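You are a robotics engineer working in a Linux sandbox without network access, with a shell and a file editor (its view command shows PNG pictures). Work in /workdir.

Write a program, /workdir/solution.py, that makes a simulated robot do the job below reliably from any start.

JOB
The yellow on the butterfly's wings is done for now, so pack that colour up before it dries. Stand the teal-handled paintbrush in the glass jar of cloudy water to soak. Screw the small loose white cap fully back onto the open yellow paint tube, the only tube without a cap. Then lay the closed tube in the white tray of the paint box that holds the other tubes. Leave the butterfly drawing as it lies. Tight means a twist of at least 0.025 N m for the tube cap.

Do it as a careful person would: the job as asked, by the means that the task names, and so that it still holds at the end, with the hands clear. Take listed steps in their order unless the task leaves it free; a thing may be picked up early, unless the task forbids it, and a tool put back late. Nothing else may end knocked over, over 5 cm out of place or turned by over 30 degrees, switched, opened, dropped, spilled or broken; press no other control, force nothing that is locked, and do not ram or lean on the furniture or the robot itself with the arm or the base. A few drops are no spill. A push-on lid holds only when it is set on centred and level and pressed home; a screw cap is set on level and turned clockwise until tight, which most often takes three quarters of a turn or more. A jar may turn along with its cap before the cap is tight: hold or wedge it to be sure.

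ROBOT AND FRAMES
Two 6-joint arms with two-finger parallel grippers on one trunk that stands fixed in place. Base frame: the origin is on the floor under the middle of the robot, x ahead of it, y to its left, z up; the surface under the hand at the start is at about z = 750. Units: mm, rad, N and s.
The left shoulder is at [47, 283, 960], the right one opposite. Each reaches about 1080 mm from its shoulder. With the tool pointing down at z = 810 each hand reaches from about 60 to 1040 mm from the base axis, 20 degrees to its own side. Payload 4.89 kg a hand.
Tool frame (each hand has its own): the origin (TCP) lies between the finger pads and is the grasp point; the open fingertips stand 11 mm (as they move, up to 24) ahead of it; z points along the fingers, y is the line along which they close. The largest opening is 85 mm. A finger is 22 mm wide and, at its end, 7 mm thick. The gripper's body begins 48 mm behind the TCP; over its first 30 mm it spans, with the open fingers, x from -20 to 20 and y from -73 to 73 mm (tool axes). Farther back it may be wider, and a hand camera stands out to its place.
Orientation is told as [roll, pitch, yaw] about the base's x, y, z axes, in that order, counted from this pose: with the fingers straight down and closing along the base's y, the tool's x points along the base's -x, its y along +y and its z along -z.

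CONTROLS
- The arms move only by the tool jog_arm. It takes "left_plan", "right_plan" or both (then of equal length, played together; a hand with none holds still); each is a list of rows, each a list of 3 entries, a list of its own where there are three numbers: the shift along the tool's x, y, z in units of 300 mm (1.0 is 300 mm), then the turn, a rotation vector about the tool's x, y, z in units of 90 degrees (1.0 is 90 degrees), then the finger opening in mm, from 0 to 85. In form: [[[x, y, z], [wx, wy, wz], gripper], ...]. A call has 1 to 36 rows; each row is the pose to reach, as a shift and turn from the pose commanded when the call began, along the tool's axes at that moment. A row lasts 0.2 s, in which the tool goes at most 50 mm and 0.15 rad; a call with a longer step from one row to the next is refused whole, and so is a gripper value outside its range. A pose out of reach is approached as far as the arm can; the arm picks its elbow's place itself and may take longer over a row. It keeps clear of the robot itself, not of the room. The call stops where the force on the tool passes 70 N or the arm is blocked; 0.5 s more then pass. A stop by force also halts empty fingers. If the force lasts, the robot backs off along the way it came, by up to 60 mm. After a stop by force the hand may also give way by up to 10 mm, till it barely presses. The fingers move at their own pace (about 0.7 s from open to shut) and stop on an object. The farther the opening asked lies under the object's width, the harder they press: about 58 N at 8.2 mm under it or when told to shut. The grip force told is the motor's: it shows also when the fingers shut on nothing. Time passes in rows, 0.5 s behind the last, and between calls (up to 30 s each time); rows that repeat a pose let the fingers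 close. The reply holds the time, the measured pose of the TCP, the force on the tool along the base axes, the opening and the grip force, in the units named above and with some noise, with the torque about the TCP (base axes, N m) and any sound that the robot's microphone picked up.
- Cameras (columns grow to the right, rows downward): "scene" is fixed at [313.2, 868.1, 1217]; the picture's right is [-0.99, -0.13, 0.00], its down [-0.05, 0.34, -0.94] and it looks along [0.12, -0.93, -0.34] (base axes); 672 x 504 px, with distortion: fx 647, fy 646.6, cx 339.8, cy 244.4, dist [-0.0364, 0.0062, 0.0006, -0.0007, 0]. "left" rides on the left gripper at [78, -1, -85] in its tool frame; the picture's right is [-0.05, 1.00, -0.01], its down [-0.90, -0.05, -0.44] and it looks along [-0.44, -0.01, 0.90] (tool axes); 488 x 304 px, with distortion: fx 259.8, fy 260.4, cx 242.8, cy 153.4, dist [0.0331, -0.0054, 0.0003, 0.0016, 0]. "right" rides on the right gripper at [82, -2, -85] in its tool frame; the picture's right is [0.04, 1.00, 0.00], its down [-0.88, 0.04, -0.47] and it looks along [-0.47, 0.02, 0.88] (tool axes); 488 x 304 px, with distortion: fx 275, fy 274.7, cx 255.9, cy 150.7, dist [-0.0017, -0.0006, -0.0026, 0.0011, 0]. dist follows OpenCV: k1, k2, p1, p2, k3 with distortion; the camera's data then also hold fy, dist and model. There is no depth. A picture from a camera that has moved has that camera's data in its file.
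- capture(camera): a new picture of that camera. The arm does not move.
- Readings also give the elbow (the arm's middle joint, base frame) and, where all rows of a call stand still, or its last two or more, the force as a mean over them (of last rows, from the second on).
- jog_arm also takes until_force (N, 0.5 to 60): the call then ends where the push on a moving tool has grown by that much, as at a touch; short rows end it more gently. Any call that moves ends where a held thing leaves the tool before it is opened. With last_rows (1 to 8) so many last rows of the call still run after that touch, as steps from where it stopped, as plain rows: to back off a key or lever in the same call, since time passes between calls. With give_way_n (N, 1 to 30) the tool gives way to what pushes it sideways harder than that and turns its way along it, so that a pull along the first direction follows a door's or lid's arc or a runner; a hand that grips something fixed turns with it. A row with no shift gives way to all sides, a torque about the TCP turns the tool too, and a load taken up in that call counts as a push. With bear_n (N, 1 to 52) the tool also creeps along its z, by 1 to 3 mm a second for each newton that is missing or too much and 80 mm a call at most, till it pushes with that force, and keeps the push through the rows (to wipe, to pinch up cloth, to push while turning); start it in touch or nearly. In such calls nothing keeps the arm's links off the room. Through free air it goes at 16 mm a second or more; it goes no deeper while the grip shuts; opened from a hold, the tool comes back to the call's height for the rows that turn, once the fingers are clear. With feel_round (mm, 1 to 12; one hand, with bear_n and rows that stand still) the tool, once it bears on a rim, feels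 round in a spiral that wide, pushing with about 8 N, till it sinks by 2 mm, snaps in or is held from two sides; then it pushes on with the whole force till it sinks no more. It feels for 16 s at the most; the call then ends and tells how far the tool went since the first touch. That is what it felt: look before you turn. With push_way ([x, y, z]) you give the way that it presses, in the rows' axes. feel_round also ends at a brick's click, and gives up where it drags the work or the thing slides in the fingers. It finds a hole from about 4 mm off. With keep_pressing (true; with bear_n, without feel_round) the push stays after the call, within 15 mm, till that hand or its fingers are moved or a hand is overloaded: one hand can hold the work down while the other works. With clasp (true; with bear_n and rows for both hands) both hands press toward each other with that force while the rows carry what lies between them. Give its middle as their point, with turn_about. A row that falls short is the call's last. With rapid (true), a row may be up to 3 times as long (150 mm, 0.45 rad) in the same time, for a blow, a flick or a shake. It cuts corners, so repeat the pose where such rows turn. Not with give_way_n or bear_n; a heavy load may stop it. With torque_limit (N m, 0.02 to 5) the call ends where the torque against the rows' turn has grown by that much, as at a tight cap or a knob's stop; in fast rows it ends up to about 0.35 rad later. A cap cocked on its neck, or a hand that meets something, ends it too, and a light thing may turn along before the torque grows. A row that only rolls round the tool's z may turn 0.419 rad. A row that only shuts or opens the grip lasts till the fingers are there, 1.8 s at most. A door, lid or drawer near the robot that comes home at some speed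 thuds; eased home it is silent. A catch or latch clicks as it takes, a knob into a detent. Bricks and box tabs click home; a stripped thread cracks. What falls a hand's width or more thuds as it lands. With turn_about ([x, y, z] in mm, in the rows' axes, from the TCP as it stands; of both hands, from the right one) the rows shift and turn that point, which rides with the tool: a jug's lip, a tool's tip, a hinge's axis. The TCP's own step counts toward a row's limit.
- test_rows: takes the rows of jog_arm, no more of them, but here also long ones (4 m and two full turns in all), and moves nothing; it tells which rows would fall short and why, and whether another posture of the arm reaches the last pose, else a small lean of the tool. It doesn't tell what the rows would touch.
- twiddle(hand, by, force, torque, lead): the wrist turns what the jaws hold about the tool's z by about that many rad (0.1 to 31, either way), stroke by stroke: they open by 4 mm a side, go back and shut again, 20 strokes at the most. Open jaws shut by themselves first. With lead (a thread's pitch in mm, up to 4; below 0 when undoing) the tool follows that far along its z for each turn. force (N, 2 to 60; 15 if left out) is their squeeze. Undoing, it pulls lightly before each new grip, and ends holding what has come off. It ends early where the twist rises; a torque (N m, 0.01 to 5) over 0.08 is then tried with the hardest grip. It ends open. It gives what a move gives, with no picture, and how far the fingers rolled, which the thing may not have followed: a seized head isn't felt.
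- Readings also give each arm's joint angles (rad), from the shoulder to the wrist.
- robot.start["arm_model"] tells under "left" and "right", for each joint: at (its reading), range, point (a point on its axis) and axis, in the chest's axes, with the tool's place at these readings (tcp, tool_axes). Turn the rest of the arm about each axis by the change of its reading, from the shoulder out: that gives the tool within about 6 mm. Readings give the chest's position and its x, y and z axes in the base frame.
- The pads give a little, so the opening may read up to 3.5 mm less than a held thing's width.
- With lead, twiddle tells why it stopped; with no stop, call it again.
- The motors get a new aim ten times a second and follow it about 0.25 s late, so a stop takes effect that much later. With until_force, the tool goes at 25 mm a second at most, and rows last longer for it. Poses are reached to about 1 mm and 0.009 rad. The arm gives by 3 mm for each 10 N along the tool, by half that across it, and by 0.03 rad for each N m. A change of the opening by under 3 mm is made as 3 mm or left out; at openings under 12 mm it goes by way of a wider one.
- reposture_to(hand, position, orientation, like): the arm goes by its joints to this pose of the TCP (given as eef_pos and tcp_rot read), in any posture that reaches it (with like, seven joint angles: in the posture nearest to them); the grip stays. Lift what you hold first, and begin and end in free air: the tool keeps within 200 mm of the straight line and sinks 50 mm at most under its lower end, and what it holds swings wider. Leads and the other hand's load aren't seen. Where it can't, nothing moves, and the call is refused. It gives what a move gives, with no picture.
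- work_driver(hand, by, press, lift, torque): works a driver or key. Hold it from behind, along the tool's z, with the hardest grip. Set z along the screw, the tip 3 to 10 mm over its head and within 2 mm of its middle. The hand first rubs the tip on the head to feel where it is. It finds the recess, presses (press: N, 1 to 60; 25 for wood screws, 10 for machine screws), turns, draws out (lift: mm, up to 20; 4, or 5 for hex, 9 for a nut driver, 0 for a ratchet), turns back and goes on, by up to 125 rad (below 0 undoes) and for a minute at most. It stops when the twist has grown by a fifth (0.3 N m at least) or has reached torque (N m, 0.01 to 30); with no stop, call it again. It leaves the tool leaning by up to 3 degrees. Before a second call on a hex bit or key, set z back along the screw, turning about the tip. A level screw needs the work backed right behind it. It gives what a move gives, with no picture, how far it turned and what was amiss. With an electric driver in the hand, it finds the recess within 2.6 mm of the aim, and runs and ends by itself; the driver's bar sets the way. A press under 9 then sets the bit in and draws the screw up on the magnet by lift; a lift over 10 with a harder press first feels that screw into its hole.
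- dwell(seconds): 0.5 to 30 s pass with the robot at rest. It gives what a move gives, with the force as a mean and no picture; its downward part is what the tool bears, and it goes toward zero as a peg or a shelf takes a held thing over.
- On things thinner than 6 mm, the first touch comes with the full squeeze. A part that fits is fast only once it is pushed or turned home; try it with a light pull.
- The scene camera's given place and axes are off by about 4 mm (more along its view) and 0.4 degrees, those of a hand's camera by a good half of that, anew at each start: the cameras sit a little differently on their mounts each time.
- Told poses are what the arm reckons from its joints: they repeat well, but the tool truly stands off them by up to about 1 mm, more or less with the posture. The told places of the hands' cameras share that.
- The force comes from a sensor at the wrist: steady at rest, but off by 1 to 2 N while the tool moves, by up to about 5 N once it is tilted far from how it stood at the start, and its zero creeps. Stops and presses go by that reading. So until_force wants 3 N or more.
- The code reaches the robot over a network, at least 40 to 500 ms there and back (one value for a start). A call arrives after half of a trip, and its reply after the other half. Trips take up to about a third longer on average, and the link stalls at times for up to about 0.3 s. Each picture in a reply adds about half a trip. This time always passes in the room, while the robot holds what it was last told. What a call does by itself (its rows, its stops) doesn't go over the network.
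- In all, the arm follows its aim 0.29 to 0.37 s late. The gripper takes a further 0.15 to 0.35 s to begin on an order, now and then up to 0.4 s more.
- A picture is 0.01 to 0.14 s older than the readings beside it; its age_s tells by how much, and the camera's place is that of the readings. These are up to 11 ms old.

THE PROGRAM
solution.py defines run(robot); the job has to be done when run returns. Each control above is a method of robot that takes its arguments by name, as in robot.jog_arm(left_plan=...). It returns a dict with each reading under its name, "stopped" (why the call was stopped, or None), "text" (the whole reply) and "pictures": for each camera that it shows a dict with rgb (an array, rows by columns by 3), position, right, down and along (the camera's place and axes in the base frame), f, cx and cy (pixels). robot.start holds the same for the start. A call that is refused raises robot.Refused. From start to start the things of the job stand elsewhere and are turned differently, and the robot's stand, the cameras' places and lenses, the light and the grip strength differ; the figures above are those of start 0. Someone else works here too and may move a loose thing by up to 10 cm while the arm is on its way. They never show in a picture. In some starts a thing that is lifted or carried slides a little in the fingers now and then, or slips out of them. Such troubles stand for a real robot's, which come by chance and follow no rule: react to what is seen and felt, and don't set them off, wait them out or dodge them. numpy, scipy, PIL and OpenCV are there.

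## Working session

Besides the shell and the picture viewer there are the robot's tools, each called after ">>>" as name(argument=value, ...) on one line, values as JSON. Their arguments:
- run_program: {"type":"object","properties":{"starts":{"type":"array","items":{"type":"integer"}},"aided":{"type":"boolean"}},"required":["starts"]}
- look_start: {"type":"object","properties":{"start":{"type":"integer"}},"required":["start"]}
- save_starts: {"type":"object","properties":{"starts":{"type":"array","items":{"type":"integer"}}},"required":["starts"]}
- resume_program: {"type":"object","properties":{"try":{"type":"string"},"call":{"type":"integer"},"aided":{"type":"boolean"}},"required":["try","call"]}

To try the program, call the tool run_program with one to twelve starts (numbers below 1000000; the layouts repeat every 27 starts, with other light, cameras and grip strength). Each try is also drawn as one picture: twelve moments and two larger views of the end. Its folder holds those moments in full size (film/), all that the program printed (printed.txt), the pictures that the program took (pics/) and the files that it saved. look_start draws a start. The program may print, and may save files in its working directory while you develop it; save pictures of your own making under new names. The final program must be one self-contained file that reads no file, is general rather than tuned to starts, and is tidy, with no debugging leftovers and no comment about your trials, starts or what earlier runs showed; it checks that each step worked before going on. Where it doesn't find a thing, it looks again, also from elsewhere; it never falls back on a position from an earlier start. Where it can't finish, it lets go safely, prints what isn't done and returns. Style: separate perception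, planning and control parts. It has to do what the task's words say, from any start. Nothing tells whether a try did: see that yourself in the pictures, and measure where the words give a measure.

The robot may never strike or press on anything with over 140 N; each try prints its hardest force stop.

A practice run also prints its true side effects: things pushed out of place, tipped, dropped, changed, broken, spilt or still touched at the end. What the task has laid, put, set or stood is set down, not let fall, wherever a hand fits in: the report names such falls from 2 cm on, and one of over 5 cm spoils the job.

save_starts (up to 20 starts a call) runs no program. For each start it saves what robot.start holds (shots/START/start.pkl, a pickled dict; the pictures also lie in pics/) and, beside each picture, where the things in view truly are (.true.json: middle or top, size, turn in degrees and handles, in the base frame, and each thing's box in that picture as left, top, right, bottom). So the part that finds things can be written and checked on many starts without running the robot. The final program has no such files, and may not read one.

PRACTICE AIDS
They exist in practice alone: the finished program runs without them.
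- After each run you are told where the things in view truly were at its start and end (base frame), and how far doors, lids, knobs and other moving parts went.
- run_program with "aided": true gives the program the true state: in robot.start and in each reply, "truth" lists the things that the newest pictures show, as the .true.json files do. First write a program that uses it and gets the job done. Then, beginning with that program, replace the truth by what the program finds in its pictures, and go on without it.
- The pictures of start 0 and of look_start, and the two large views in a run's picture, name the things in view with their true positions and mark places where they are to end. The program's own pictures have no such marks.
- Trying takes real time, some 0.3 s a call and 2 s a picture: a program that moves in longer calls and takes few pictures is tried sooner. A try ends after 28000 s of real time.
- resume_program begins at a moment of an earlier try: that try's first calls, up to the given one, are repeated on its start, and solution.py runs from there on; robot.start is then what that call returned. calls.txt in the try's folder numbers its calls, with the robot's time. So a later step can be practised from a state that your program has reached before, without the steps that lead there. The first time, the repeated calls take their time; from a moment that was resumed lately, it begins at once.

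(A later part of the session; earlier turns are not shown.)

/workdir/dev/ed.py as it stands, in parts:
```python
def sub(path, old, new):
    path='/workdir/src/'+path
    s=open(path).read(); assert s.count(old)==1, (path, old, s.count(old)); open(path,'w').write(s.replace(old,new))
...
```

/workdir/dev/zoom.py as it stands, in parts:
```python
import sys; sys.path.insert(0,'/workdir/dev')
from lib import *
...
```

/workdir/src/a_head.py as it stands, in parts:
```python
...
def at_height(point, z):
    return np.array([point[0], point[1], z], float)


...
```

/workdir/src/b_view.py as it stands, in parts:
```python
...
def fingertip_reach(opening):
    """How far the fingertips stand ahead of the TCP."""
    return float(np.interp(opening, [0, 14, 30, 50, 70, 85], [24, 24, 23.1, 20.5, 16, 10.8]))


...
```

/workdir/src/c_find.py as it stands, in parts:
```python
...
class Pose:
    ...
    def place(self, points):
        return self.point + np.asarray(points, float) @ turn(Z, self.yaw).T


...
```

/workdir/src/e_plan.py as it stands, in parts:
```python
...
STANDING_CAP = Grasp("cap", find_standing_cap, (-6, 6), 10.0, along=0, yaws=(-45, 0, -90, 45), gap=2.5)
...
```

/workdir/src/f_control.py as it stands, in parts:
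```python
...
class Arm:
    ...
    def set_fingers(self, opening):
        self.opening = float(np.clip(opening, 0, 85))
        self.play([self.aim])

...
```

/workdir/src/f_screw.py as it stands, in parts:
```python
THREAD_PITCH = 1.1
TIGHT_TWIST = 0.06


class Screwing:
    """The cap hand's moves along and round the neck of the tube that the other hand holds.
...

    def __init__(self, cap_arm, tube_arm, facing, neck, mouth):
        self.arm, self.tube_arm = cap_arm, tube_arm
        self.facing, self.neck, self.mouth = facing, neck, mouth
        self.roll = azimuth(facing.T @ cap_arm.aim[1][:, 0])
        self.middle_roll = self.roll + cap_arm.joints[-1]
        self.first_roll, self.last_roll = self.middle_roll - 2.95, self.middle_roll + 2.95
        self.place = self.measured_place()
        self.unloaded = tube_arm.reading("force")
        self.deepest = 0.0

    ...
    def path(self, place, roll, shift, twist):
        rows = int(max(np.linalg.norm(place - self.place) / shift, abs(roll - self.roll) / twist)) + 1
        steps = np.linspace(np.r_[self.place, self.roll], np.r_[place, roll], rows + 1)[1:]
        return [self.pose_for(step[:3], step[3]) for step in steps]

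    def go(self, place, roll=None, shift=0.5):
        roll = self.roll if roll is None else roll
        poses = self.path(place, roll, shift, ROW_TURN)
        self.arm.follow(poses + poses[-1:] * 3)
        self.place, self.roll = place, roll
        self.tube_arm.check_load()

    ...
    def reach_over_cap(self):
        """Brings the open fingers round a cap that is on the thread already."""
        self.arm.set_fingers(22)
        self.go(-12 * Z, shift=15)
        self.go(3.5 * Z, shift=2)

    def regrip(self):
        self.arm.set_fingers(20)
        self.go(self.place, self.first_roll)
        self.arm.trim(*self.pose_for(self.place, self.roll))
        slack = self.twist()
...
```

```bash
cd /workdir && cat src/g_bench.py src/h_job.py dev/devhooks.py
```

```text
NOMINAL_TABLE = 750.0
SURVEY_HEIGHT, CRUISE_HEIGHT = 310.0, 65.0


class Bench:
    """Both arms at the table, with what is known of its height and of the tall things on it."""

    def __init__(self, robot):
        self.link = Link(robot)
        self.left, self.right = Arm(self.link, "left"), Arm(self.link, "right")
        self.table, self.table_felt = NOMINAL_TABLE, False
        self.standing = {}

    def spot(self, x, y, height=0.0):
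        return np.array([x, y, self.table + height], float)

    def on_table(self, point):
        return at_height(point, self.table)

    def travel(self, arm, poses):
        """Goes to the first of the poses to which there is a clear way."""
        other = self.right if arm is self.left else self.left
        obstacles = np.vstack([placed(HAND_BALLS, *other.pose), *self.standing.values()])
        body = np.vstack([HAND_BALLS, arm.load.balls]) if arm.load else HAND_BALLS
        for pose in poses:
            route = plan_route(arm.kinematics, arm.joints, arm.aim, pose, body, obstacles, self.table + CRUISE_HEIGHT)
            if route:
                arm.follow(route + [pose])
                return
        raise Setback(f"the {arm.side} hand has no clear way")

    def set_aside(self, arm):
        side = 1 if arm is self.left else -1
        self.travel(arm, [(self.spot(450, side * 380, SURVEY_HEIGHT), tool_axes(0))])

    def look_down(self, arm, point, height, yaw=0.0):
        yaws = yaw + np.radians([0, 30, -30, 60, -60, 100, -100])
        position = at_height(point, self.table + height)
        if not arm.load:
            arm.opening = 85 if height > 2 * JAR_HEIGHT else 50
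        self.travel(arm, [(position, tool_axes(each, lean)) for each in yaws for lean in (0, 0.15, 0.3)])
        return arm.look()

    def look_round(self, arm, point, height):
        views = []
        for yaw in np.radians([135, 45, -45, -135]):
            with suppress(Setback):
                views.append(self.look_down(arm, point, height, yaw))
        return views

    def finds(self, arm, find, spots, height):
        """Surveys the table from spot after spot, and goes down to that height to make sure of each find."""
        for x, y in spots:
            with suppress(Setback):
                survey = self.look_down(arm, (x, y), SURVEY_HEIGHT)
                for _ in range(3):
                    glimpse = find(survey, self.spot(x + 60, y), 260)
                    log("survey", find.__name__[5:], glimpse)  # DEV
                    if glimpse is None:
                        break
                    seen = find(self.look_down(arm, glimpse.point, height), glimpse.point, 130)
                    log("close", find.__name__[5:], seen)  # DEV
                    if seen:
                        yield seen
                    survey.hide(glimpse.point + rings([15], 5))

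    def locate(self, arm, name, find, spots, height):
        for seen in self.finds(arm, find, spots, height):
            return seen
        raise Setback(f"the {name} is nowhere to be seen")

    def look_again(self, arm, grasp, pose):
        seen = grasp.find(arm.look(), self.on_table(pose.point), 130)
        log("again", grasp.name, seen)  # DEV
        if seen is None:
            raise Setback(f"the {grasp.name} is no longer where it was seen")
        return seen

    def calibrate(self, arm, grasp, pose):
        """Corrects the camera's place on the hand until a thing shows at one place from two sides."""
        sightings = []
        for yaw in np.radians([135, 0] if arm is self.right else [-135, 0]):
            self.travel(arm, [(pose.place(grasp.hover * Z), tool_axes(yaw + more)) for more in (0, 0.5, -0.5, 1, -1)])
            sightings.append((self.look_again(arm, grasp, pose).point[:2], arm.pose[1][:2, :2]))
        (first, first_axes), (second, second_axes) = sightings
        if level_distance(first, second) > 15:
            raise Setback(f"the {grasp.name} has moved")
        arm.camera_shift[:2] += np.linalg.solve(first_axes - second_axes, second - first)
        log("camera shift", arm.camera_shift)  # DEV

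    def home_in(self, arm, grasp, pose):
        """Hovers over a thing, turned as for the grasp, until it is seen where it was expected."""
        arm.opening = 50
        for _ in range(4):
            self.travel(arm, grasp.hover_poses(pose))
            expected, pose = pose, self.look_again(arm, grasp, pose)
            if level_distance(pose.point, expected.point) < 10 and abs(wrap(pose.yaw - expected.yaw)) < 0.2:
                return pose
        raise Setback(f"the {grasp.name} does not lie still")

    def straddle(self, arm, grasp, point, axes):
        """Lowers the open fingers to the table round a point, then lifts them by what they grow in closing."""
        arm.opening = grasp.width + 17
        reach = fingertip_reach(arm.opening)
        above = at_height(point, self.table + reach + 17)
        arm.move(above, axes)
        arm.trim(above, axes, 0.7)
        touched = arm.feel(-(21 if self.table_felt else 35) * Z)
        level = arm.pose[0][2] - reach
        log("touch", touched, level, self.table)  # DEV
        if not touched or abs(level - self.table) > (2.5 if self.table_felt else 15):
            self.table_felt = False
            raise Setback("the fingers did not come down on the table")
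        self.table, self.table_felt = level, True
        grip = at_height(point, level + fingertip_reach(grasp.width) + grasp.gap)
        arm.move(grip, axes)
        arm.trim(grip, axes)

    def pick_up(self, arm, grasp, pose):
        """Takes the thing under the hand, and tells whether the hand had to come from its other side."""
        yaw = min(np.radians(grasp.yaws), key=lambda each: np.linalg.norm(tool_axes(pose.yaw + each) - arm.aim[1]))
        self.straddle(arm, grasp, pose.place(grasp.along * X), tool_axes(pose.yaw + yaw))
        if grasp.soft:
            arm.close_softly(grasp.width)
        else:
            arm.close_firmly(grasp.width)
        log("grip", grasp.name, arm.opening, arm.width, arm.squeeze, arm.reading("force"))  # DEV
        arm.load = Load(grasp, Pose(self.on_table(pose.point), pose.yaw), arm.pose)
        arm.move_by(20 * Z, 7)
        return abs(wrap(yaw - np.radians(grasp.yaws[0]))) > 3

    def take(self, arm, grasp, pose):
        """Picks a thing up. If the hand cannot get at it the right way round, it first turns it on the table."""
        for _ in range(2):
            pose = self.home_in(arm, grasp, pose)
            if not self.pick_up(arm, grasp, pose):
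                return
            self.put_down(arm, arm.load.turned_round())
        raise Setback(f"the hand cannot get at the {grasp.name}")

    def put_down(self, arm, poses):
        self.travel(arm, [(position + 12 * Z, axes) for position, axes in poses])
        arm.feel(-20 * Z, 3.0, 1.5)
        log("put down", arm.pose[0] - self.table * Z, arm.reading("force"))  # DEV
        arm.release()
        arm.move_by(30 * Z, 10)

    def let_go(self):
        """Puts what the hands hold back where it lay, and moves both out of the way."""
        for arm in sorted((self.left, self.right), key=lambda each: each.load is not None):
            with suppress(Setback):
                if arm is self.left and arm.load and self.right.load:
                    self.make_room(arm.load.pose.point)
            with suppress(Setback):
                if arm.load:
                    self.put_down(arm, [arm.load.home])
            with suppress(Setback):
                if arm.load:
                    arm.feel((self.table - arm.aim[0][2]) * Z, shift=4)
            with suppress(Setback):
                arm.release()
                self.set_aside(arm)

    def make_room(self, point):
        """Keeps the right hand low with its load, and clear of a point that the left hand has to reach."""
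        self.travel(self.right, [(self.spot(450, min(point[1] - 190, -250), 75), tool_axes(np.pi / 2))])


# ======================================================================================
# The job
# ======================================================================================

ATTEMPTS = 7
LEFT_SPOTS = [(360, 270), (600, 300), (360, 480), (380, 40), (620, 60), (600, 520)]
MIDDLE_SPOTS = [(420, -60), (330, -220), (600, -100), (350, 100), (600, 120), (560, -330)]
RIGHT_SPOTS = [(790, -320), (720, -460), (740, -100), (520, -350)]
BRUSH_LEAN = np.radians(26)


# ---- The brush goes into the jar ----

def note_jar(bench, jar):
    bench.standing["jar"] = np.vstack([np.c_[jar + rings([JAR_RADIUS - 14], height, 8), np.full(8, 17.0)]
                                       for height in (20, 50, JAR_HEIGHT - 12)])


def bring_brush_over(bench, jar, tip):
    """Holds the bristles over the jar's mouth, with the handle leaning away from the middle of the table."""
    arm, doubted = bench.left, False
    for _ in range(5):
        yaws = azimuth(jar - bench.spot(520, -100)) + np.radians([0, -20, 20, -40, 40, -60, 60, -80, -100])
        bench.travel(arm, [(jar + 70 * heading(yaw - np.pi / 2) + 170 * Z, tool_axes(yaw)) for yaw in yaws])
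        before = View(bench.link.picture("scene"))
        seen = find_jar(arm.look(), jar, 150)
        log("jar", seen)  # DEV
        if seen is None:
            break
        moved, jar = level_distance(seen.point, jar), seen.point
        note_jar(bench, jar)
        if moved < 25:
            entries = [tool_axes(yaw, np.pi / 2 - BRUSH_LEAN) for yaw in yaws]
            bench.travel(arm, [(jar + (JAR_HEIGHT + 15) * Z - axes @ tip, axes) for axes in entries])
            if (doubted and moved < 6) or jar_stayed(before, View(bench.link.picture("scene")), jar):
                return jar
            doubted = True
    raise Setback("the jar is no longer where it was seen")


def soak_brush(bench):
    arm = bench.left
    jar = bench.locate(arm, "jar", find_jar, LEFT_SPOTS, 260).point
    note_jar(bench, jar)
    if "brush" in bench.standing and brush_in_jar(arm.look(), jar):
        return
    bench.standing.pop("brush", None)
    bench.take(arm, BRUSH, bench.locate(arm, "brush", find_brush, LEFT_SPOTS, 200))
    tip, end = arm.load.in_hand([[along, 0, BRUSH_RADIUS] for along in BRUSH.ends])
    jar = bring_brush_over(bench, bench.on_table(jar), tip)

    axes = arm.aim[1]
    foot = jar - 22 * unit(at_height(axes[:, 2], 0)) + (JAR_FLOOR + 2) * Z
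    entry, inside = arm.aim[0], foot - axes @ tip
    bench.standing["brush"] = balls_along(foot, inside + axes @ end, 20)
    arm.feel(inside - entry, shift=5)
    log("inserted", arm.pose[0] - inside, arm.width, arm.squeeze)  # DEV
    arm.look()  # DEV
    if arm.pose[0][2] > inside[2] + 18:
        arm.move(entry, shift=15)
        del bench.standing["brush"]
        raise Setback("the brush did not go down into the jar")
    arm.release()
    arm.set_fingers(40)
    arm.move_by(-60 * axes[:, 2], 20)
    if not brush_in_jar(bench.look_down(arm, jar, 280), jar):
        raise Setback("the brush does not show in the jar")


# ---- The cap goes onto the tube ----

def hold_up(bench, point, slope):
    """The right hand holds a point of its load up toward the left hand. Returns where that point then is."""
    facing, meeting = facing_axes(slope), bench.spot(450, -140, 80)
    in_hand = bench.right.load.in_hand(point)
    bench.travel(bench.left, [(meeting + HOLDING_AXES @ in_hand - 85 * facing[:, 2], facing)])
    bench.travel(bench.right, [(meeting, HOLDING_AXES)])
    position, axes = bench.right.pose
    return position + axes @ in_hand


def stand_up_lying_cap(bench, cap):
    """The right hand takes the cap by its mouth and hands its top to the left, which stands it on the table."""
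    left, right = bench.left, bench.right
    bench.travel(right, LYING_CAP.hover_poses(cap))
    if bench.pick_up(right, LYING_CAP, cap):
        bench.put_down(right, right.load.turned_round())
        return
    bench.make_room(cap.point)
    beyond_pads = hold_up(bench, [LYING_CAP.along + FINGER_HALF_WIDTH + 2, 0, 5], 0.0)
    left.set_fingers(22)
    inward = left.aim[1][:, 2]
    left.move(beyond_pads - (fingertip_reach(0) + 12) * inward, shift=15)
    left.feel(12 * inward)
    right.look(), left.look()  # DEV
    left.close_firmly(STANDING_CAP.width)
    log("handed", left.width, left.squeeze, left.reading("force"))  # DEV
    if left.holding:
        right.release()
        left.load = Load(STANDING_CAP, cap, (cap.place((fingertip_reach(0) + 6) * Z), tool_axes(-0.5)))
    left.move_by(-60 * inward, 10)
    bench.let_go()


def topple_cap(bench, cap):
    arm = bench.right
    bench.take(arm, replace(STANDING_CAP, yaws=(-90, -45, 0)), cap)
    position, axes = arm.load.home
    leant = axes @ turn(Y, np.radians(-50))
    bench.put_down(arm, [(cap.place(9 * Z) - fingertip_reach(0) * leant[:, 2], leant)])


def inspect_cap(bench):
    for speck in bench.finds(bench.right, find_cap, MIDDLE_SPOTS, STANDING_CAP.hover):
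        result = study_cap(bench.look_round(bench.right, speck.point, 50), speck.point)
        log("cap", *(result or [None]))  # DEV
        if result:
            return result
    raise Setback("the cap is nowhere to be seen")


def ready_cap(bench):
    """Finds the loose cap and sees to it that it stands on its mouth."""
    for _ in range(6):
        stance, cap = inspect_cap(bench)
        if stance == "upright":
            return cap
        if stance == "lying":
            stand_up_lying_cap(bench, cap)
        else:
            topple_cap(bench, cap)
    raise Setback("the cap does not come to stand on its mouth")


def close_tube(bench):
    left, right = bench.left, bench.right
    bench.set_aside(left)
    tube = bench.locate(right, "tube", find_tube, MIDDLE_SPOTS, OPEN_TUBE.hover)
    capped = wears_cap(right.look(), tube)
    bench.calibrate(right, OPEN_TUBE, tube)
    cap = None if capped else ready_cap(bench)
    bench.take(right, OPEN_TUBE, tube)
    bench.make_room((cap or tube).point)
    if cap:
        bench.calibrate(left, STANDING_CAP, cap)
        bench.take(left, STANDING_CAP, cap)

    neck = hold_up(bench, tube_axis_point(TUBE_NECK), TUBE_SLOPE)
    screwing = Screwing(left, right, facing_axes(TUBE_SLOPE), neck, (fingertip_reach(0) + STANDING_CAP.gap) * Z)
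    try:
        if capped:
            screwing.reach_over_cap()
        else:
            screwing.start_thread()
        right.close_firmly(OPEN_TUBE.width)
        screwing.state("firm")  # DEV
        screwing.tighten()
    finally:
        if not left.load:
            left.set_fingers(22)
        left.move_by(-60 * left.aim[1][:, 2], 15)
    right.look()  # DEV
    bench.set_aside(left)
    bench.put_down(right, right.load.turned_round() + [right.load.home])


# ---- The tube goes into the tray ----

def stow_tube(bench):
    arm = bench.right
    tray = bench.locate(arm, "tray", find_tray, RIGHT_SPOTS, 190)
    overview = arm.look()
    slot = find_empty_slot(overview, tray)
    log("slot", slot)  # DEV
    if slot is None:
        raise Setback("the tray shows no empty slot")
    bench.take(arm, CLOSED_TUBE, bench.locate(arm, "tube", find_tube, MIDDLE_SPOTS, CLOSED_TUBE.hover))
    over_slot, axes = slot.place(-CLOSED_TUBE.along * X), tool_axes(slot.yaw)
    bench.travel(arm, [(over_slot + 80 * Z, axes)])
    if not tray_stayed(overview, arm.look(), tray):
        raise Setback("the tray is no longer where it was seen")
    lowest = over_slot + (TRAY_TOP + fingertip_reach(arm.width)) * Z
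    arm.move(lowest + 10 * Z, shift=15)
    arm.trim(lowest + 10 * Z, axes)
    touched = arm.feel(-10 * Z)
    log("lowered", touched, arm.pose[0] - lowest, arm.width, arm.squeeze, arm.reading("force"))  # DEV
    arm.look()  # DEV
    arm.release()
    arm.move_by(30 * Z, 10)
    if not lies_in_slot(bench.look_down(arm, slot.point, 110, slot.yaw), slot):
        raise Setback("the tube does not show in its slot")


def persist(bench, step):
    """Tries a step until it has worked; after a setback the hands let go and it starts afresh."""
    for _ in range(ATTEMPTS):
        try:
            step(bench)
            return True
        except Setback as setback:
            print(f"Setback: {setback}.")
            bench.let_go()
    return False


def run(robot):
    bench = Bench(robot)
    if not persist(bench, soak_brush):
        print("Not done: the brush does not stand in the jar.")
    if not persist(bench, close_tube):
        print("Not done: the tube is not closed, and not in its tray.")
    elif not persist(bench, stow_tube):
        print("Not done: the tube is closed, but not in its tray.")
    bench.let_go()


import pickle, time
_LOG = []
def _fmt(a):
    if isinstance(a, Pose): return f"<{np.round(a.point, 1).tolist()} {np.degrees(a.yaw):.1f}d s={a.score:.2f}>"
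    if isinstance(a, np.ndarray): return str(np.round(a.astype(float), 2).tolist())
    if isinstance(a, (float, np.floating)): return f"{a:.2f}"
    return str(a)
def log(*a):
    _LOG.append(" ".join(_fmt(x) for x in a))
    with open("log.txt", "a") as f: f.write(_LOG[-1] + "\n")
_print = print
def print(*a):
    log("PRINT", *a); _print(*a)
_N = [0]
def trace(link, control, arguments):
    _N[0] += 1
    r = link.readings
    extra = [l[:160] for l in r["text"].split("\n") if l and not l.startswith(("left_", "right_", "chest", "clock", "left joints", "right joints"))]
    if extra: log(f"   [{_N[0]} t={r['clock']}]", *extra, "| w", r["left_gripper_width"], r["right_gripper_width"], "f", r["left_grasp_force"], r["right_grasp_force"])
    with open("trace.txt", "a") as f:
        f.write(f"{_N[0]} t={r['clock']} {list(arguments)} " + " ".join(f"{s[0].upper()} {r[s+'_eef_pos']} F{r[s+'_force']} w{r[s+'_gripper_width']} g{r[s+'_grasp_force']}" for s in ("left", "right")) + f" {r['stopped'] or ''}\n")
_picture, _view_init, _LAST = Link.picture, View.__init__, {}
def _pic(self, camera):
    _N[0] += 1
    log(f"   [{_N[0]} picture {camera}]")
    _LAST.update(side=camera, readings={k: v for k, v in self.readings.items() if k not in ("pictures", "text")})
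    return _picture(self, camera)
def _init(self, picture, hidden=(), shift=0.0):
    with open(f"view_{_N[0]:03d}.pkl", "wb") as f:
        pickle.dump(dict(picture=picture, fingers=hidden, shift=shift, **_LAST), f)
    _view_init(self, picture, hidden, shift)
Link.picture, View.__init__ = _pic, _init
```

```bash
cd /workdir && cat dev/sum.sh dev/lg.sh dev/ed.py dev/build.sh; sed -n '150,200p' runs/020_start7/trace.txt | cut -c1-230 | awk '$1>=160 && $1<=186'
```

```text
#!/bin/bash
# one compact paragraph a try
for d in /workdir/runs/$1*; do echo "== $(basename $d)"; grep -E "^(grip|mouth \[|neck in|bear|twist|jar stayed|brush in|wears|cap |handed|tray again|lowered|in slot|PRINT|camera shift)|left the tool|passed its limit|heard" $d/log.txt | sed -E 's/; the commanded pose[^|]*//; s/^grip (\w+) [0-9.]+ ([0-9.]+)0 ([0-9.]+)0 .*/\1 \2\/\3/; s/^bear \[[^]]*\] \[.*, ([-0-9.]+)\] RF.*/b\1/; s/^twist ([-0-9.]+) at ([0-9.]+).*/T\1@\2/; s/^mouth (\[[^]]*\]).*/m\1/; s/^neck in hand /n/; s/^camera shift /c/; s/stopped in row/row/; s/the held thing left the tool/LEFT/; s/^ +//; s/^tray again <\[[^]]*\]/tray/' | tr '\n' ';' ; echo; done
#!/bin/bash
# lg.sh run [from-pattern]
cat /workdir/runs/$1*/log.txt | sed -n "/${2:-.}/,\$p" | grep -v -E "^(neck|mouth) dot|as much as was asked" | sed -E 's/; the commanded pose[^|]*//; s/   \[([0-9]+) picture (.).*/[\1\2]/' | awk '/^\[[0-9]+[lr]\]$/{printf "%s",$0;next}{print}' | cut -c1-200

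def sub(path, old, new):
    path='/workdir/src/'+path
    s=open(path).read(); assert s.count(old)==1, (path, old, s.count(old)); open(path,'w').write(s.replace(old,new))
def between(path, a, b, new):
    path='/workdir/src/'+path
    s=open(path).read(); i=s.index(a); j=s.index(b,i) if b else len(s); open(path,'w').write(s[:i]+new+s[j:])
#!/bin/bash
# build.sh [final] : concatenates src into solution.py (dev build keeps "# DEV" lines and the hooks)
cd /workdir
if [ "$1" = final ]; then cat src/*.py | grep -v '# DEV$' > solution.py
else cat src/*.py dev/devhooks.py $1 > solution.py; fi
python3 -c "import ast;ast.parse(open('/workdir/solution.py').read())" && wc -l solution.py
184 t=328.1 ['right_plan'] L [447.8, 380.1, 1060.7] F[-1.1, -0.5, -0.6] w29.6 g0.1 R [440.3, -27.9, 786.9] F[0.5, 0.7, 0.5] w18.0 g0.1 
185 t=333.8 ['right_plan'] L [447.8, 380.1, 1060.7] F[-1.0, 0.2, -0.6] w29.6 g0.0 R [449.7, -379.7, 1060.8] F[0.3, 1.0, -0.2] w18.0 g0.0 
186 t=335.4 ['left_plan'] L [447.8, 380.2, 1060.7] F[-1.1, 0.5, -0.6] w29.6 g0.0 R [449.6, -379.7, 1060.8] F[0.1, 0.8, 0.0] w18.0 g0.0 
```

```bash
cd /workdir && awk '$1>=150 && $1<=186' runs/020_start7/trace.txt | cut -c1-230; grep -n -A3 -B3 "181 t=" runs/020_start7/log.txt | cut -c1-300
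```

```text
150 t=256.1 ['left_plan'] L [449.3, -106.2, 860.8] F[0.8, 0.2, -0.4] w10.0 g40.7 R [449.8, -140.5, 831.2] F[2.1, 0.3, -1.2] w14.8 g9.2 
151 t=258.9 ['left_plan'] L [448.9, -106.0, 860.1] F[-0.3, 0.7, -1.1] w10.0 g40.4 R [449.9, -140.5, 831.2] F[2.5, 0.0, -1.5] w14.8 g8.5 
152 t=260.2 ['left_plan'] L [448.9, -106.0, 860.1] F[-0.5, 0.8, -1.1] w10.0 g41.0 R [449.9, -140.5, 831.2] F[2.8, 0.1, -1.4] w14.8 g9.3 
153 t=263.0 ['left_plan'] L [449.4, -105.4, 859.3] F[-0.2, 0.6, 1.6] w10.0 g40.6 R [449.7, -140.3, 830.7] F[2.0, 0.1, -3.6] w14.8 g8.8 
154 t=264.3 ['left_plan'] L [449.5, -105.4, 859.3] F[-0.2, 0.8, 1.8] w10.0 g40.8 R [449.7, -140.3, 830.8] F[2.3, 0.1, -3.7] w14.8 g9.8 
155 t=267.1 ['left_plan'] L [450.2, -106.0, 859.5] F[0.1, 1.6, 0.9] w10.0 g41.1 R [449.7, -140.6, 830.9] F[2.0, -1.1, -3.3] w14.8 g9.0 
156 t=268.4 ['left_plan'] L [450.2, -105.8, 859.3] F[0.0, 1.4, 1.6] w10.0 g40.8 R [449.7, -140.4, 830.8] F[2.1, -0.7, -3.5] w14.8 g8.8 
157 t=271.2 ['left_plan'] L [450.7, -106.1, 859.7] F[-0.1, 0.6, -0.5] w10.0 g40.7 R [449.6, -140.3, 831.1] F[1.5, 0.3, -1.5] w14.8 g9.4 
158 t=272.5 ['left_plan'] L [450.7, -106.1, 859.7] F[-0.1, 0.6, -0.5] w10.0 g40.7 R [449.6, -140.3, 831.1] F[1.7, 0.0, -1.7] w14.8 g8.7 
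159 t=275.3 ['left_plan'] L [450.2, -106.9, 859.3] F[1.9, 1.3, 1.7] w10.0 g41.2 R [449.3, -140.4, 830.8] F[0.1, -0.6, -3.5] w14.8 g9.4 
160 t=276.6 ['right_plan'] L [450.4, -106.7, 859.6] F[2.1, 1.6, 1.8] w10.0 g40.5 R [449.6, -140.1, 831.0] F[0.6, -1.0, -3.2] w14.4 g21.9 
161 t=278.0 ['left_plan'] L [449.6, -107.3, 858.6] F[-0.3, 1.3, -0.3] w20.0 g0.1 R [449.6, -140.1, 831.0] F[1.8, 0.6, -1.0] w14.4 g21.3 
162 t=285.9 ['left_plan'] L [449.7, -107.3, 858.8] F[-0.5, 0.6, -0.8] w20.0 g0.0 R [449.6, -140.1, 831.0] F[2.1, 0.2, -1.1] w14.4 g21.9 
163 t=288.7 ['left_plan'] L [449.8, -107.3, 858.8] F[0.3, -0.1, -0.6] w20.0 g0.0 R [449.5, -140.1, 831.0] F[2.1, 0.4, -1.2] w14.4 g21.8 
164 t=289.8 ['left_plan'] L [449.9, -107.3, 858.8] F[-0.4, 0.6, -0.7] w20.0 g0.0 R [449.6, -140.1, 831.0] F[2.2, 0.3, -1.1] w14.4 g21.3 
165 t=291.0 ['left_plan'] L [449.8, -106.3, 858.8] F[-0.9, 0.9, -0.4] w20.0 g0.1 R [449.6, -140.1, 831.0] F[2.2, 0.4, -0.9] w14.4 g22.1 
166 t=292.1 ['left_plan'] L [450.4, -107.2, 858.8] F[-1.0, 0.4, -0.7] w20.0 g0.1 R [449.5, -140.1, 831.0] F[1.9, 0.4, -1.1] w14.4 g21.5 
167 t=293.1 ['left_plan'] L [450.4, -107.2, 858.8] F[-1.0, 0.1, -0.4] w20.0 g0.0 R [449.6, -140.1, 831.0] F[1.8, 0.3, -1.0] w14.4 g21.6 
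168 t=294.0 ['left_plan'] L [450.4, -107.2, 858.8] F[-1.1, 0.3, -0.7] w20.0 g0.0 R [449.5, -140.1, 831.0] F[1.9, 0.2, -1.1] w14.4 g21.9 
169 t=295.0 ['left_plan'] L [450.4, -107.2, 858.8] F[-0.9, 0.1, -0.4] w20.0 g0.1 R [449.5, -140.1, 831.0] F[1.9, 0.3, -1.2] w14.4 g22.2 
170 t=296.3 ['left_plan'] L [450.4, -107.2, 858.8] F[-0.7, 0.0, -0.6] w10.8 g46.0 R [449.6, -140.1, 831.0] F[2.2, 0.3, -1.0] w14.4 g21.8 
171 t=304.2 ['left_plan', 'torque_limit'] L [449.0, -107.1, 858.1] F[-0.4, 0.0, -0.2] w10.8 g46.9 R [449.6, -140.2, 831.0] F[2.1, 0.4, -1.1] w14.0 g22.0 
172 t=308.3 ['left_plan', 'torque_limit'] L [449.6, -106.6, 857.6] F[-0.5, 0.4, -1.4] w10.8 g47.2 R [449.6, -140.2, 831.1] F[1.9, 0.1, -1.0] w14.4 g21.3 stopped in row 17 (left hand): the torque grew by the amount asked; the comma
173 t=309.9 ['left_plan'] L [449.4, -106.6, 857.6] F[-1.0, 0.4, -0.7] w10.8 g47.5 R [449.6, -140.2, 831.1] F[2.1, 0.3, -1.2] w14.4 g21.9 
174 t=310.8 ['left_plan'] L [449.4, -106.6, 857.5] F[-0.8, 0.1, -0.6] w10.8 g46.9 R [449.6, -140.2, 831.0] F[2.4, 0.4, -1.2] w14.4 g21.5 
175 t=311.8 ['left_plan'] L [449.4, -106.6, 857.5] F[-1.0, 0.3, -0.9] w10.8 g46.4 R [449.6, -140.2, 831.0] F[2.3, 0.2, -1.2] w14.4 g21.7 
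176 t=312.7 ['left_plan'] L [449.4, -106.6, 857.5] F[-0.7, 0.3, -0.7] w10.8 g46.7 R [449.6, -140.2, 831.0] F[2.3, 0.5, -1.0] w14.4 g21.7 
177 t=314.1 ['left_plan'] L [449.2, -106.3, 857.5] F[0.0, 0.3, -0.1] w22.4 g0.1 R [449.6, -140.1, 831.0] F[2.0, 0.5, -1.1] w14.4 g21.9 
178 t=315.8 ['left_plan'] L [449.1, -79.8, 911.1] F[-0.6, -0.1, -0.6] w22.4 g0.0 R [449.5, -140.1, 830.9] F[2.3, 0.3, -1.4] w14.4 g21.9 
180 t=319.7 ['left_plan'] L [447.4, 380.2, 1060.9] F[-0.7, 0.0, -0.9] w22.4 g0.1 R [449.6, -140.1, 831.0] F[2.0, 0.3, -1.3] w14.4 g22.0 
181 t=323.8 ['right_plan'] L [447.7, 380.2, 1060.7] F[-1.0, -0.2, -0.3] w22.4 g0.1 R [440.3, -27.7, 787.0] F[0.6, 0.8, 0.4] w10.4 g0.2 stopped in row 16 (right hand): the held thing left the tool; the commanded pose is now the mea
182 t=325.4 ['left_plan'] L [447.8, 380.1, 1060.8] F[-0.9, -0.6, -0.5] w29.6 g0.1 R [440.3, -27.9, 786.9] F[0.3, 0.7, 0.6] w10.8 g0.0 
183 t=326.9 ['left_plan'] L [447.8, 380.1, 1060.7] F[-0.9, -0.4, -0.5] w29.6 g0.1 R [440.3, -27.9, 786.9] F[0.5, 0.8, 0.6] w10.8 g0.0 
184 t=328.1 ['right_plan'] L [447.8, 380.1, 1060.7] F[-1.1, -0.5, -0.6] w29.6 g0.1 R [440.3, -27.9, 786.9] F[0.5, 0.7, 0.5] w18.0 g0.1 
185 t=333.8 ['right_plan'] L [447.8, 380.1, 1060.7] F[-1.0, 0.2, -0.6] w29.6 g0.0 R [449.7, -379.7, 1060.8] F[0.3, 1.0, -0.2] w18.0 g0.0 
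186 t=335.4 ['left_plan'] L [447.8, 380.2, 1060.7] F[-1.1, 0.5, -0.6] w29.6 g0.0 R [449.6, -379.7, 1060.8] F[0.1, 0.8, 0.0] w18.0 g0.0 
99-   [172 t=308.3] stopped in row 17 (left hand): the torque grew by the amount asked; the commanded pose is now the measured one | w 10.80 14.40 f 47.20 21.30
100-twist 0.078 at 3.59 [0.0, 0.0, 4.9] [-0.1, -0.2, 5.3] RF [-0.2, 0.5, -0.6] T 125 14.40 21.70 10.80 46.70
101-   [179 picture right]
102:   [181 t=323.8] stopped in row 16 (right hand): the held thing left the tool; the commanded pose is now the measured one | w 22.40 10.40 f 0.10 0.20
103-PRINT Setback: the tube is not in the fingers.
104-   [188 picture right]
105-survey tube <[464.6, -36.7, 750.6] 168.8d s=0.85>
```

```bash
cd /workdir && cat > /tmp/e.py <<'EOF'
import sys; sys.path.insert(0,'/workdir/dev')
from ed import *
sub('f_screw.py','''TIGHT_TWIST = 0.06
''','''TIGHT_TWIST = 0.06
CAP_REACH = fingertip_reach(0) + STANDING_CAP.gap
THREADED_DEPTH = 4.0
''')
sub('f_screw.py','''    def __init__(self, cap_arm, tube_arm, facing, neck, mouth):
        self.arm, self.tube_arm = cap_arm, tube_arm
        self.facing, self.neck, self.mouth = facing, neck, mouth
''','''    def __init__(self, cap_arm, tube_arm, facing, neck):
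        self.arm, self.tube_arm = cap_arm, tube_arm
        self.facing, self.neck, self.mouth = facing, neck, CAP_REACH * Z
''')
sub('f_screw.py','''        self.go(3.5 * Z, shift=2)

    def regrip(self):
        self.arm.set_fingers(20)
        self.go(self.place, self.first_roll)
''','''        self.go(THREADED_DEPTH * Z, shift=2)

    def regrip(self):
        """Winds the open hand back and takes the cap at full depth, however it sat in the fingers before."""
        self.arm.set_fingers(20)
        self.place = self.place + (CAP_REACH - self.mouth[2]) * Z
        self.mouth = at_height(self.mouth, CAP_REACH)
        self.go(at_height(self.place, max(self.place[2], THREADED_DEPTH)), self.first_roll)
''')
sub('h_job.py',''', neck, (fingertip_reach(0) + STANDING_CAP.gap) * Z)''',''', neck)''')
sub('h_job.py','''over_slot + 80 * Z''','''over_slot + 70 * Z''')
EOF
python3 /tmp/e.py && dev/build.sh && dev/sum.sh 020 | cut -c1-900
```

```text
1545 solution.py
== 020_start2
brush 6.6/29.5;jar stayed 0.99;brush in jar 1.00;wears cap 0.11;c[0.46, 0.47, 0.0];cap upright <[458.6, -101.2, 751.5] 0.0d s=0.00>;tube 15.6/5.7;c[-0.18, 2.9, 0.0];cap 10.5/55.3;[92 t=214.6] row 15 (left hand): LEFT| w 5.90 15.60 f 0.20 4.90;PRINT Setback: the cap is not in the fingers.;wears cap 0.11;c[0.1, 0.46, 0.0];cap lying <[530.0, -124.3, 751.3] 165.0d s=0.00>;cap 10.5/56.0;handed 9.40 25.70 [0.2, -5.8, -1.7];cap upright <[530.8, -123.2, 751.3] 0.0d s=0.00>;tube 16.0/4.3;c[-0.05, 2.91, 0.0];cap 10.5/33.2;m[-0.16, 0.02, 0.15];n[-17.24, 0.36, 16.78];b-0.0;b0.0;b0.4;b3.1;b3.7;b4.2;T0.015@3.56;T0.065@3.61;tube 16.0/5.0;tray 0.9d s=0.87> [0.02, 1.62, 0.0];lowered False [-0.11, 0.53, -0.44] 15.60 2.60 [0.6, -0.7, 1.2];in slot 0.94;
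== 020_start4
brush 6.8/86.2;jar stayed 0.97;brush in jar 1.00;wears cap 0.17;c[-0.71, 0.39, 0.0];cap upright <[501.9, -125.1, 752.9] 0.0d s=0.00>;tube 15.1/10.7;c[-1.7, 0.69, 0.0];cap 10.4/54.9;m[-0.6, -0.01, 2.98];n[-19.94, 0.05, 16.96];b-2.2;b-1.9;b-1.7;PRINT Setback: the fingers missed the cap.;wears cap 1.00;c[-0.74, 0.22, 0.0];tube 15.5/5.5;T0.089@3.60;tube 15.1/10.8;tray 0.9d s=0.86> [-0.3, 0.99, 0.0];lowered False [-0.11, -0.44, 0.84] 15.10 10.60 [-0.2, 0.7, 0.8];in slot 1.00;
== 020_start5
brush 6.8/55.6;jar stayed 1.00;brush in jar 1.00;wears cap 0.16;c[-3.84, -0.72, 0.0];cap upright <[503.9, -166.4, 750.4] 0.0d s=0.00>;tube 15.9/4.6;c[-1.54, 4.6, 0.0];cap 10.4/31.0;m[-0.03, 0.03, 0.15];n[-18.85, 0.66, 17.5];b3.3;b3.8;b3.8;T0.055@3.58;T0.101@3.63;tube 15.9/5.1;tray 352.6d s=0.85> [0.65, 0.78, 0.0];lowered False [-0.29, 0.02, -0.22] 15.90 4.90 [0.8, 0.2, -1.4];in slot 0.84;
== 020_start7
brush 6.8/76.3;jar stayed 0.99;brush in jar 1.00;wears cap 0.09;c[-2.85, 1.43, 0.0];cap upright <[464.4, -136.7, 750.6] 0.0d s=0.00>;tube 15.2/10.4;c[-1.22, 1.32, 0.0];cap 10.4/43.6;m[-0.56, -0.11, 0.19];n[-18.35, 0.27, 16.46];b2.4;b2.4;b2.7;T0.078@3.59;[181 t=323.8] row 16 (right hand): LEFT| w 22.40 10.40 f 0.10 0.20;PRINT Setback: the tube is not in the fingers.;wears cap 0.99;c[-2.94, 1.32, 0.0];tube 15.6/4.3;T0.072@0.08;tube 15.9/4.0;tray 353.6d s=0.87> [0.99, 0.96, 0.0];lowered False [-0.12, 0.06, 0.08] 15.90 4.60 [0.3, 0.9, 0.8];in slot 0.98;
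```

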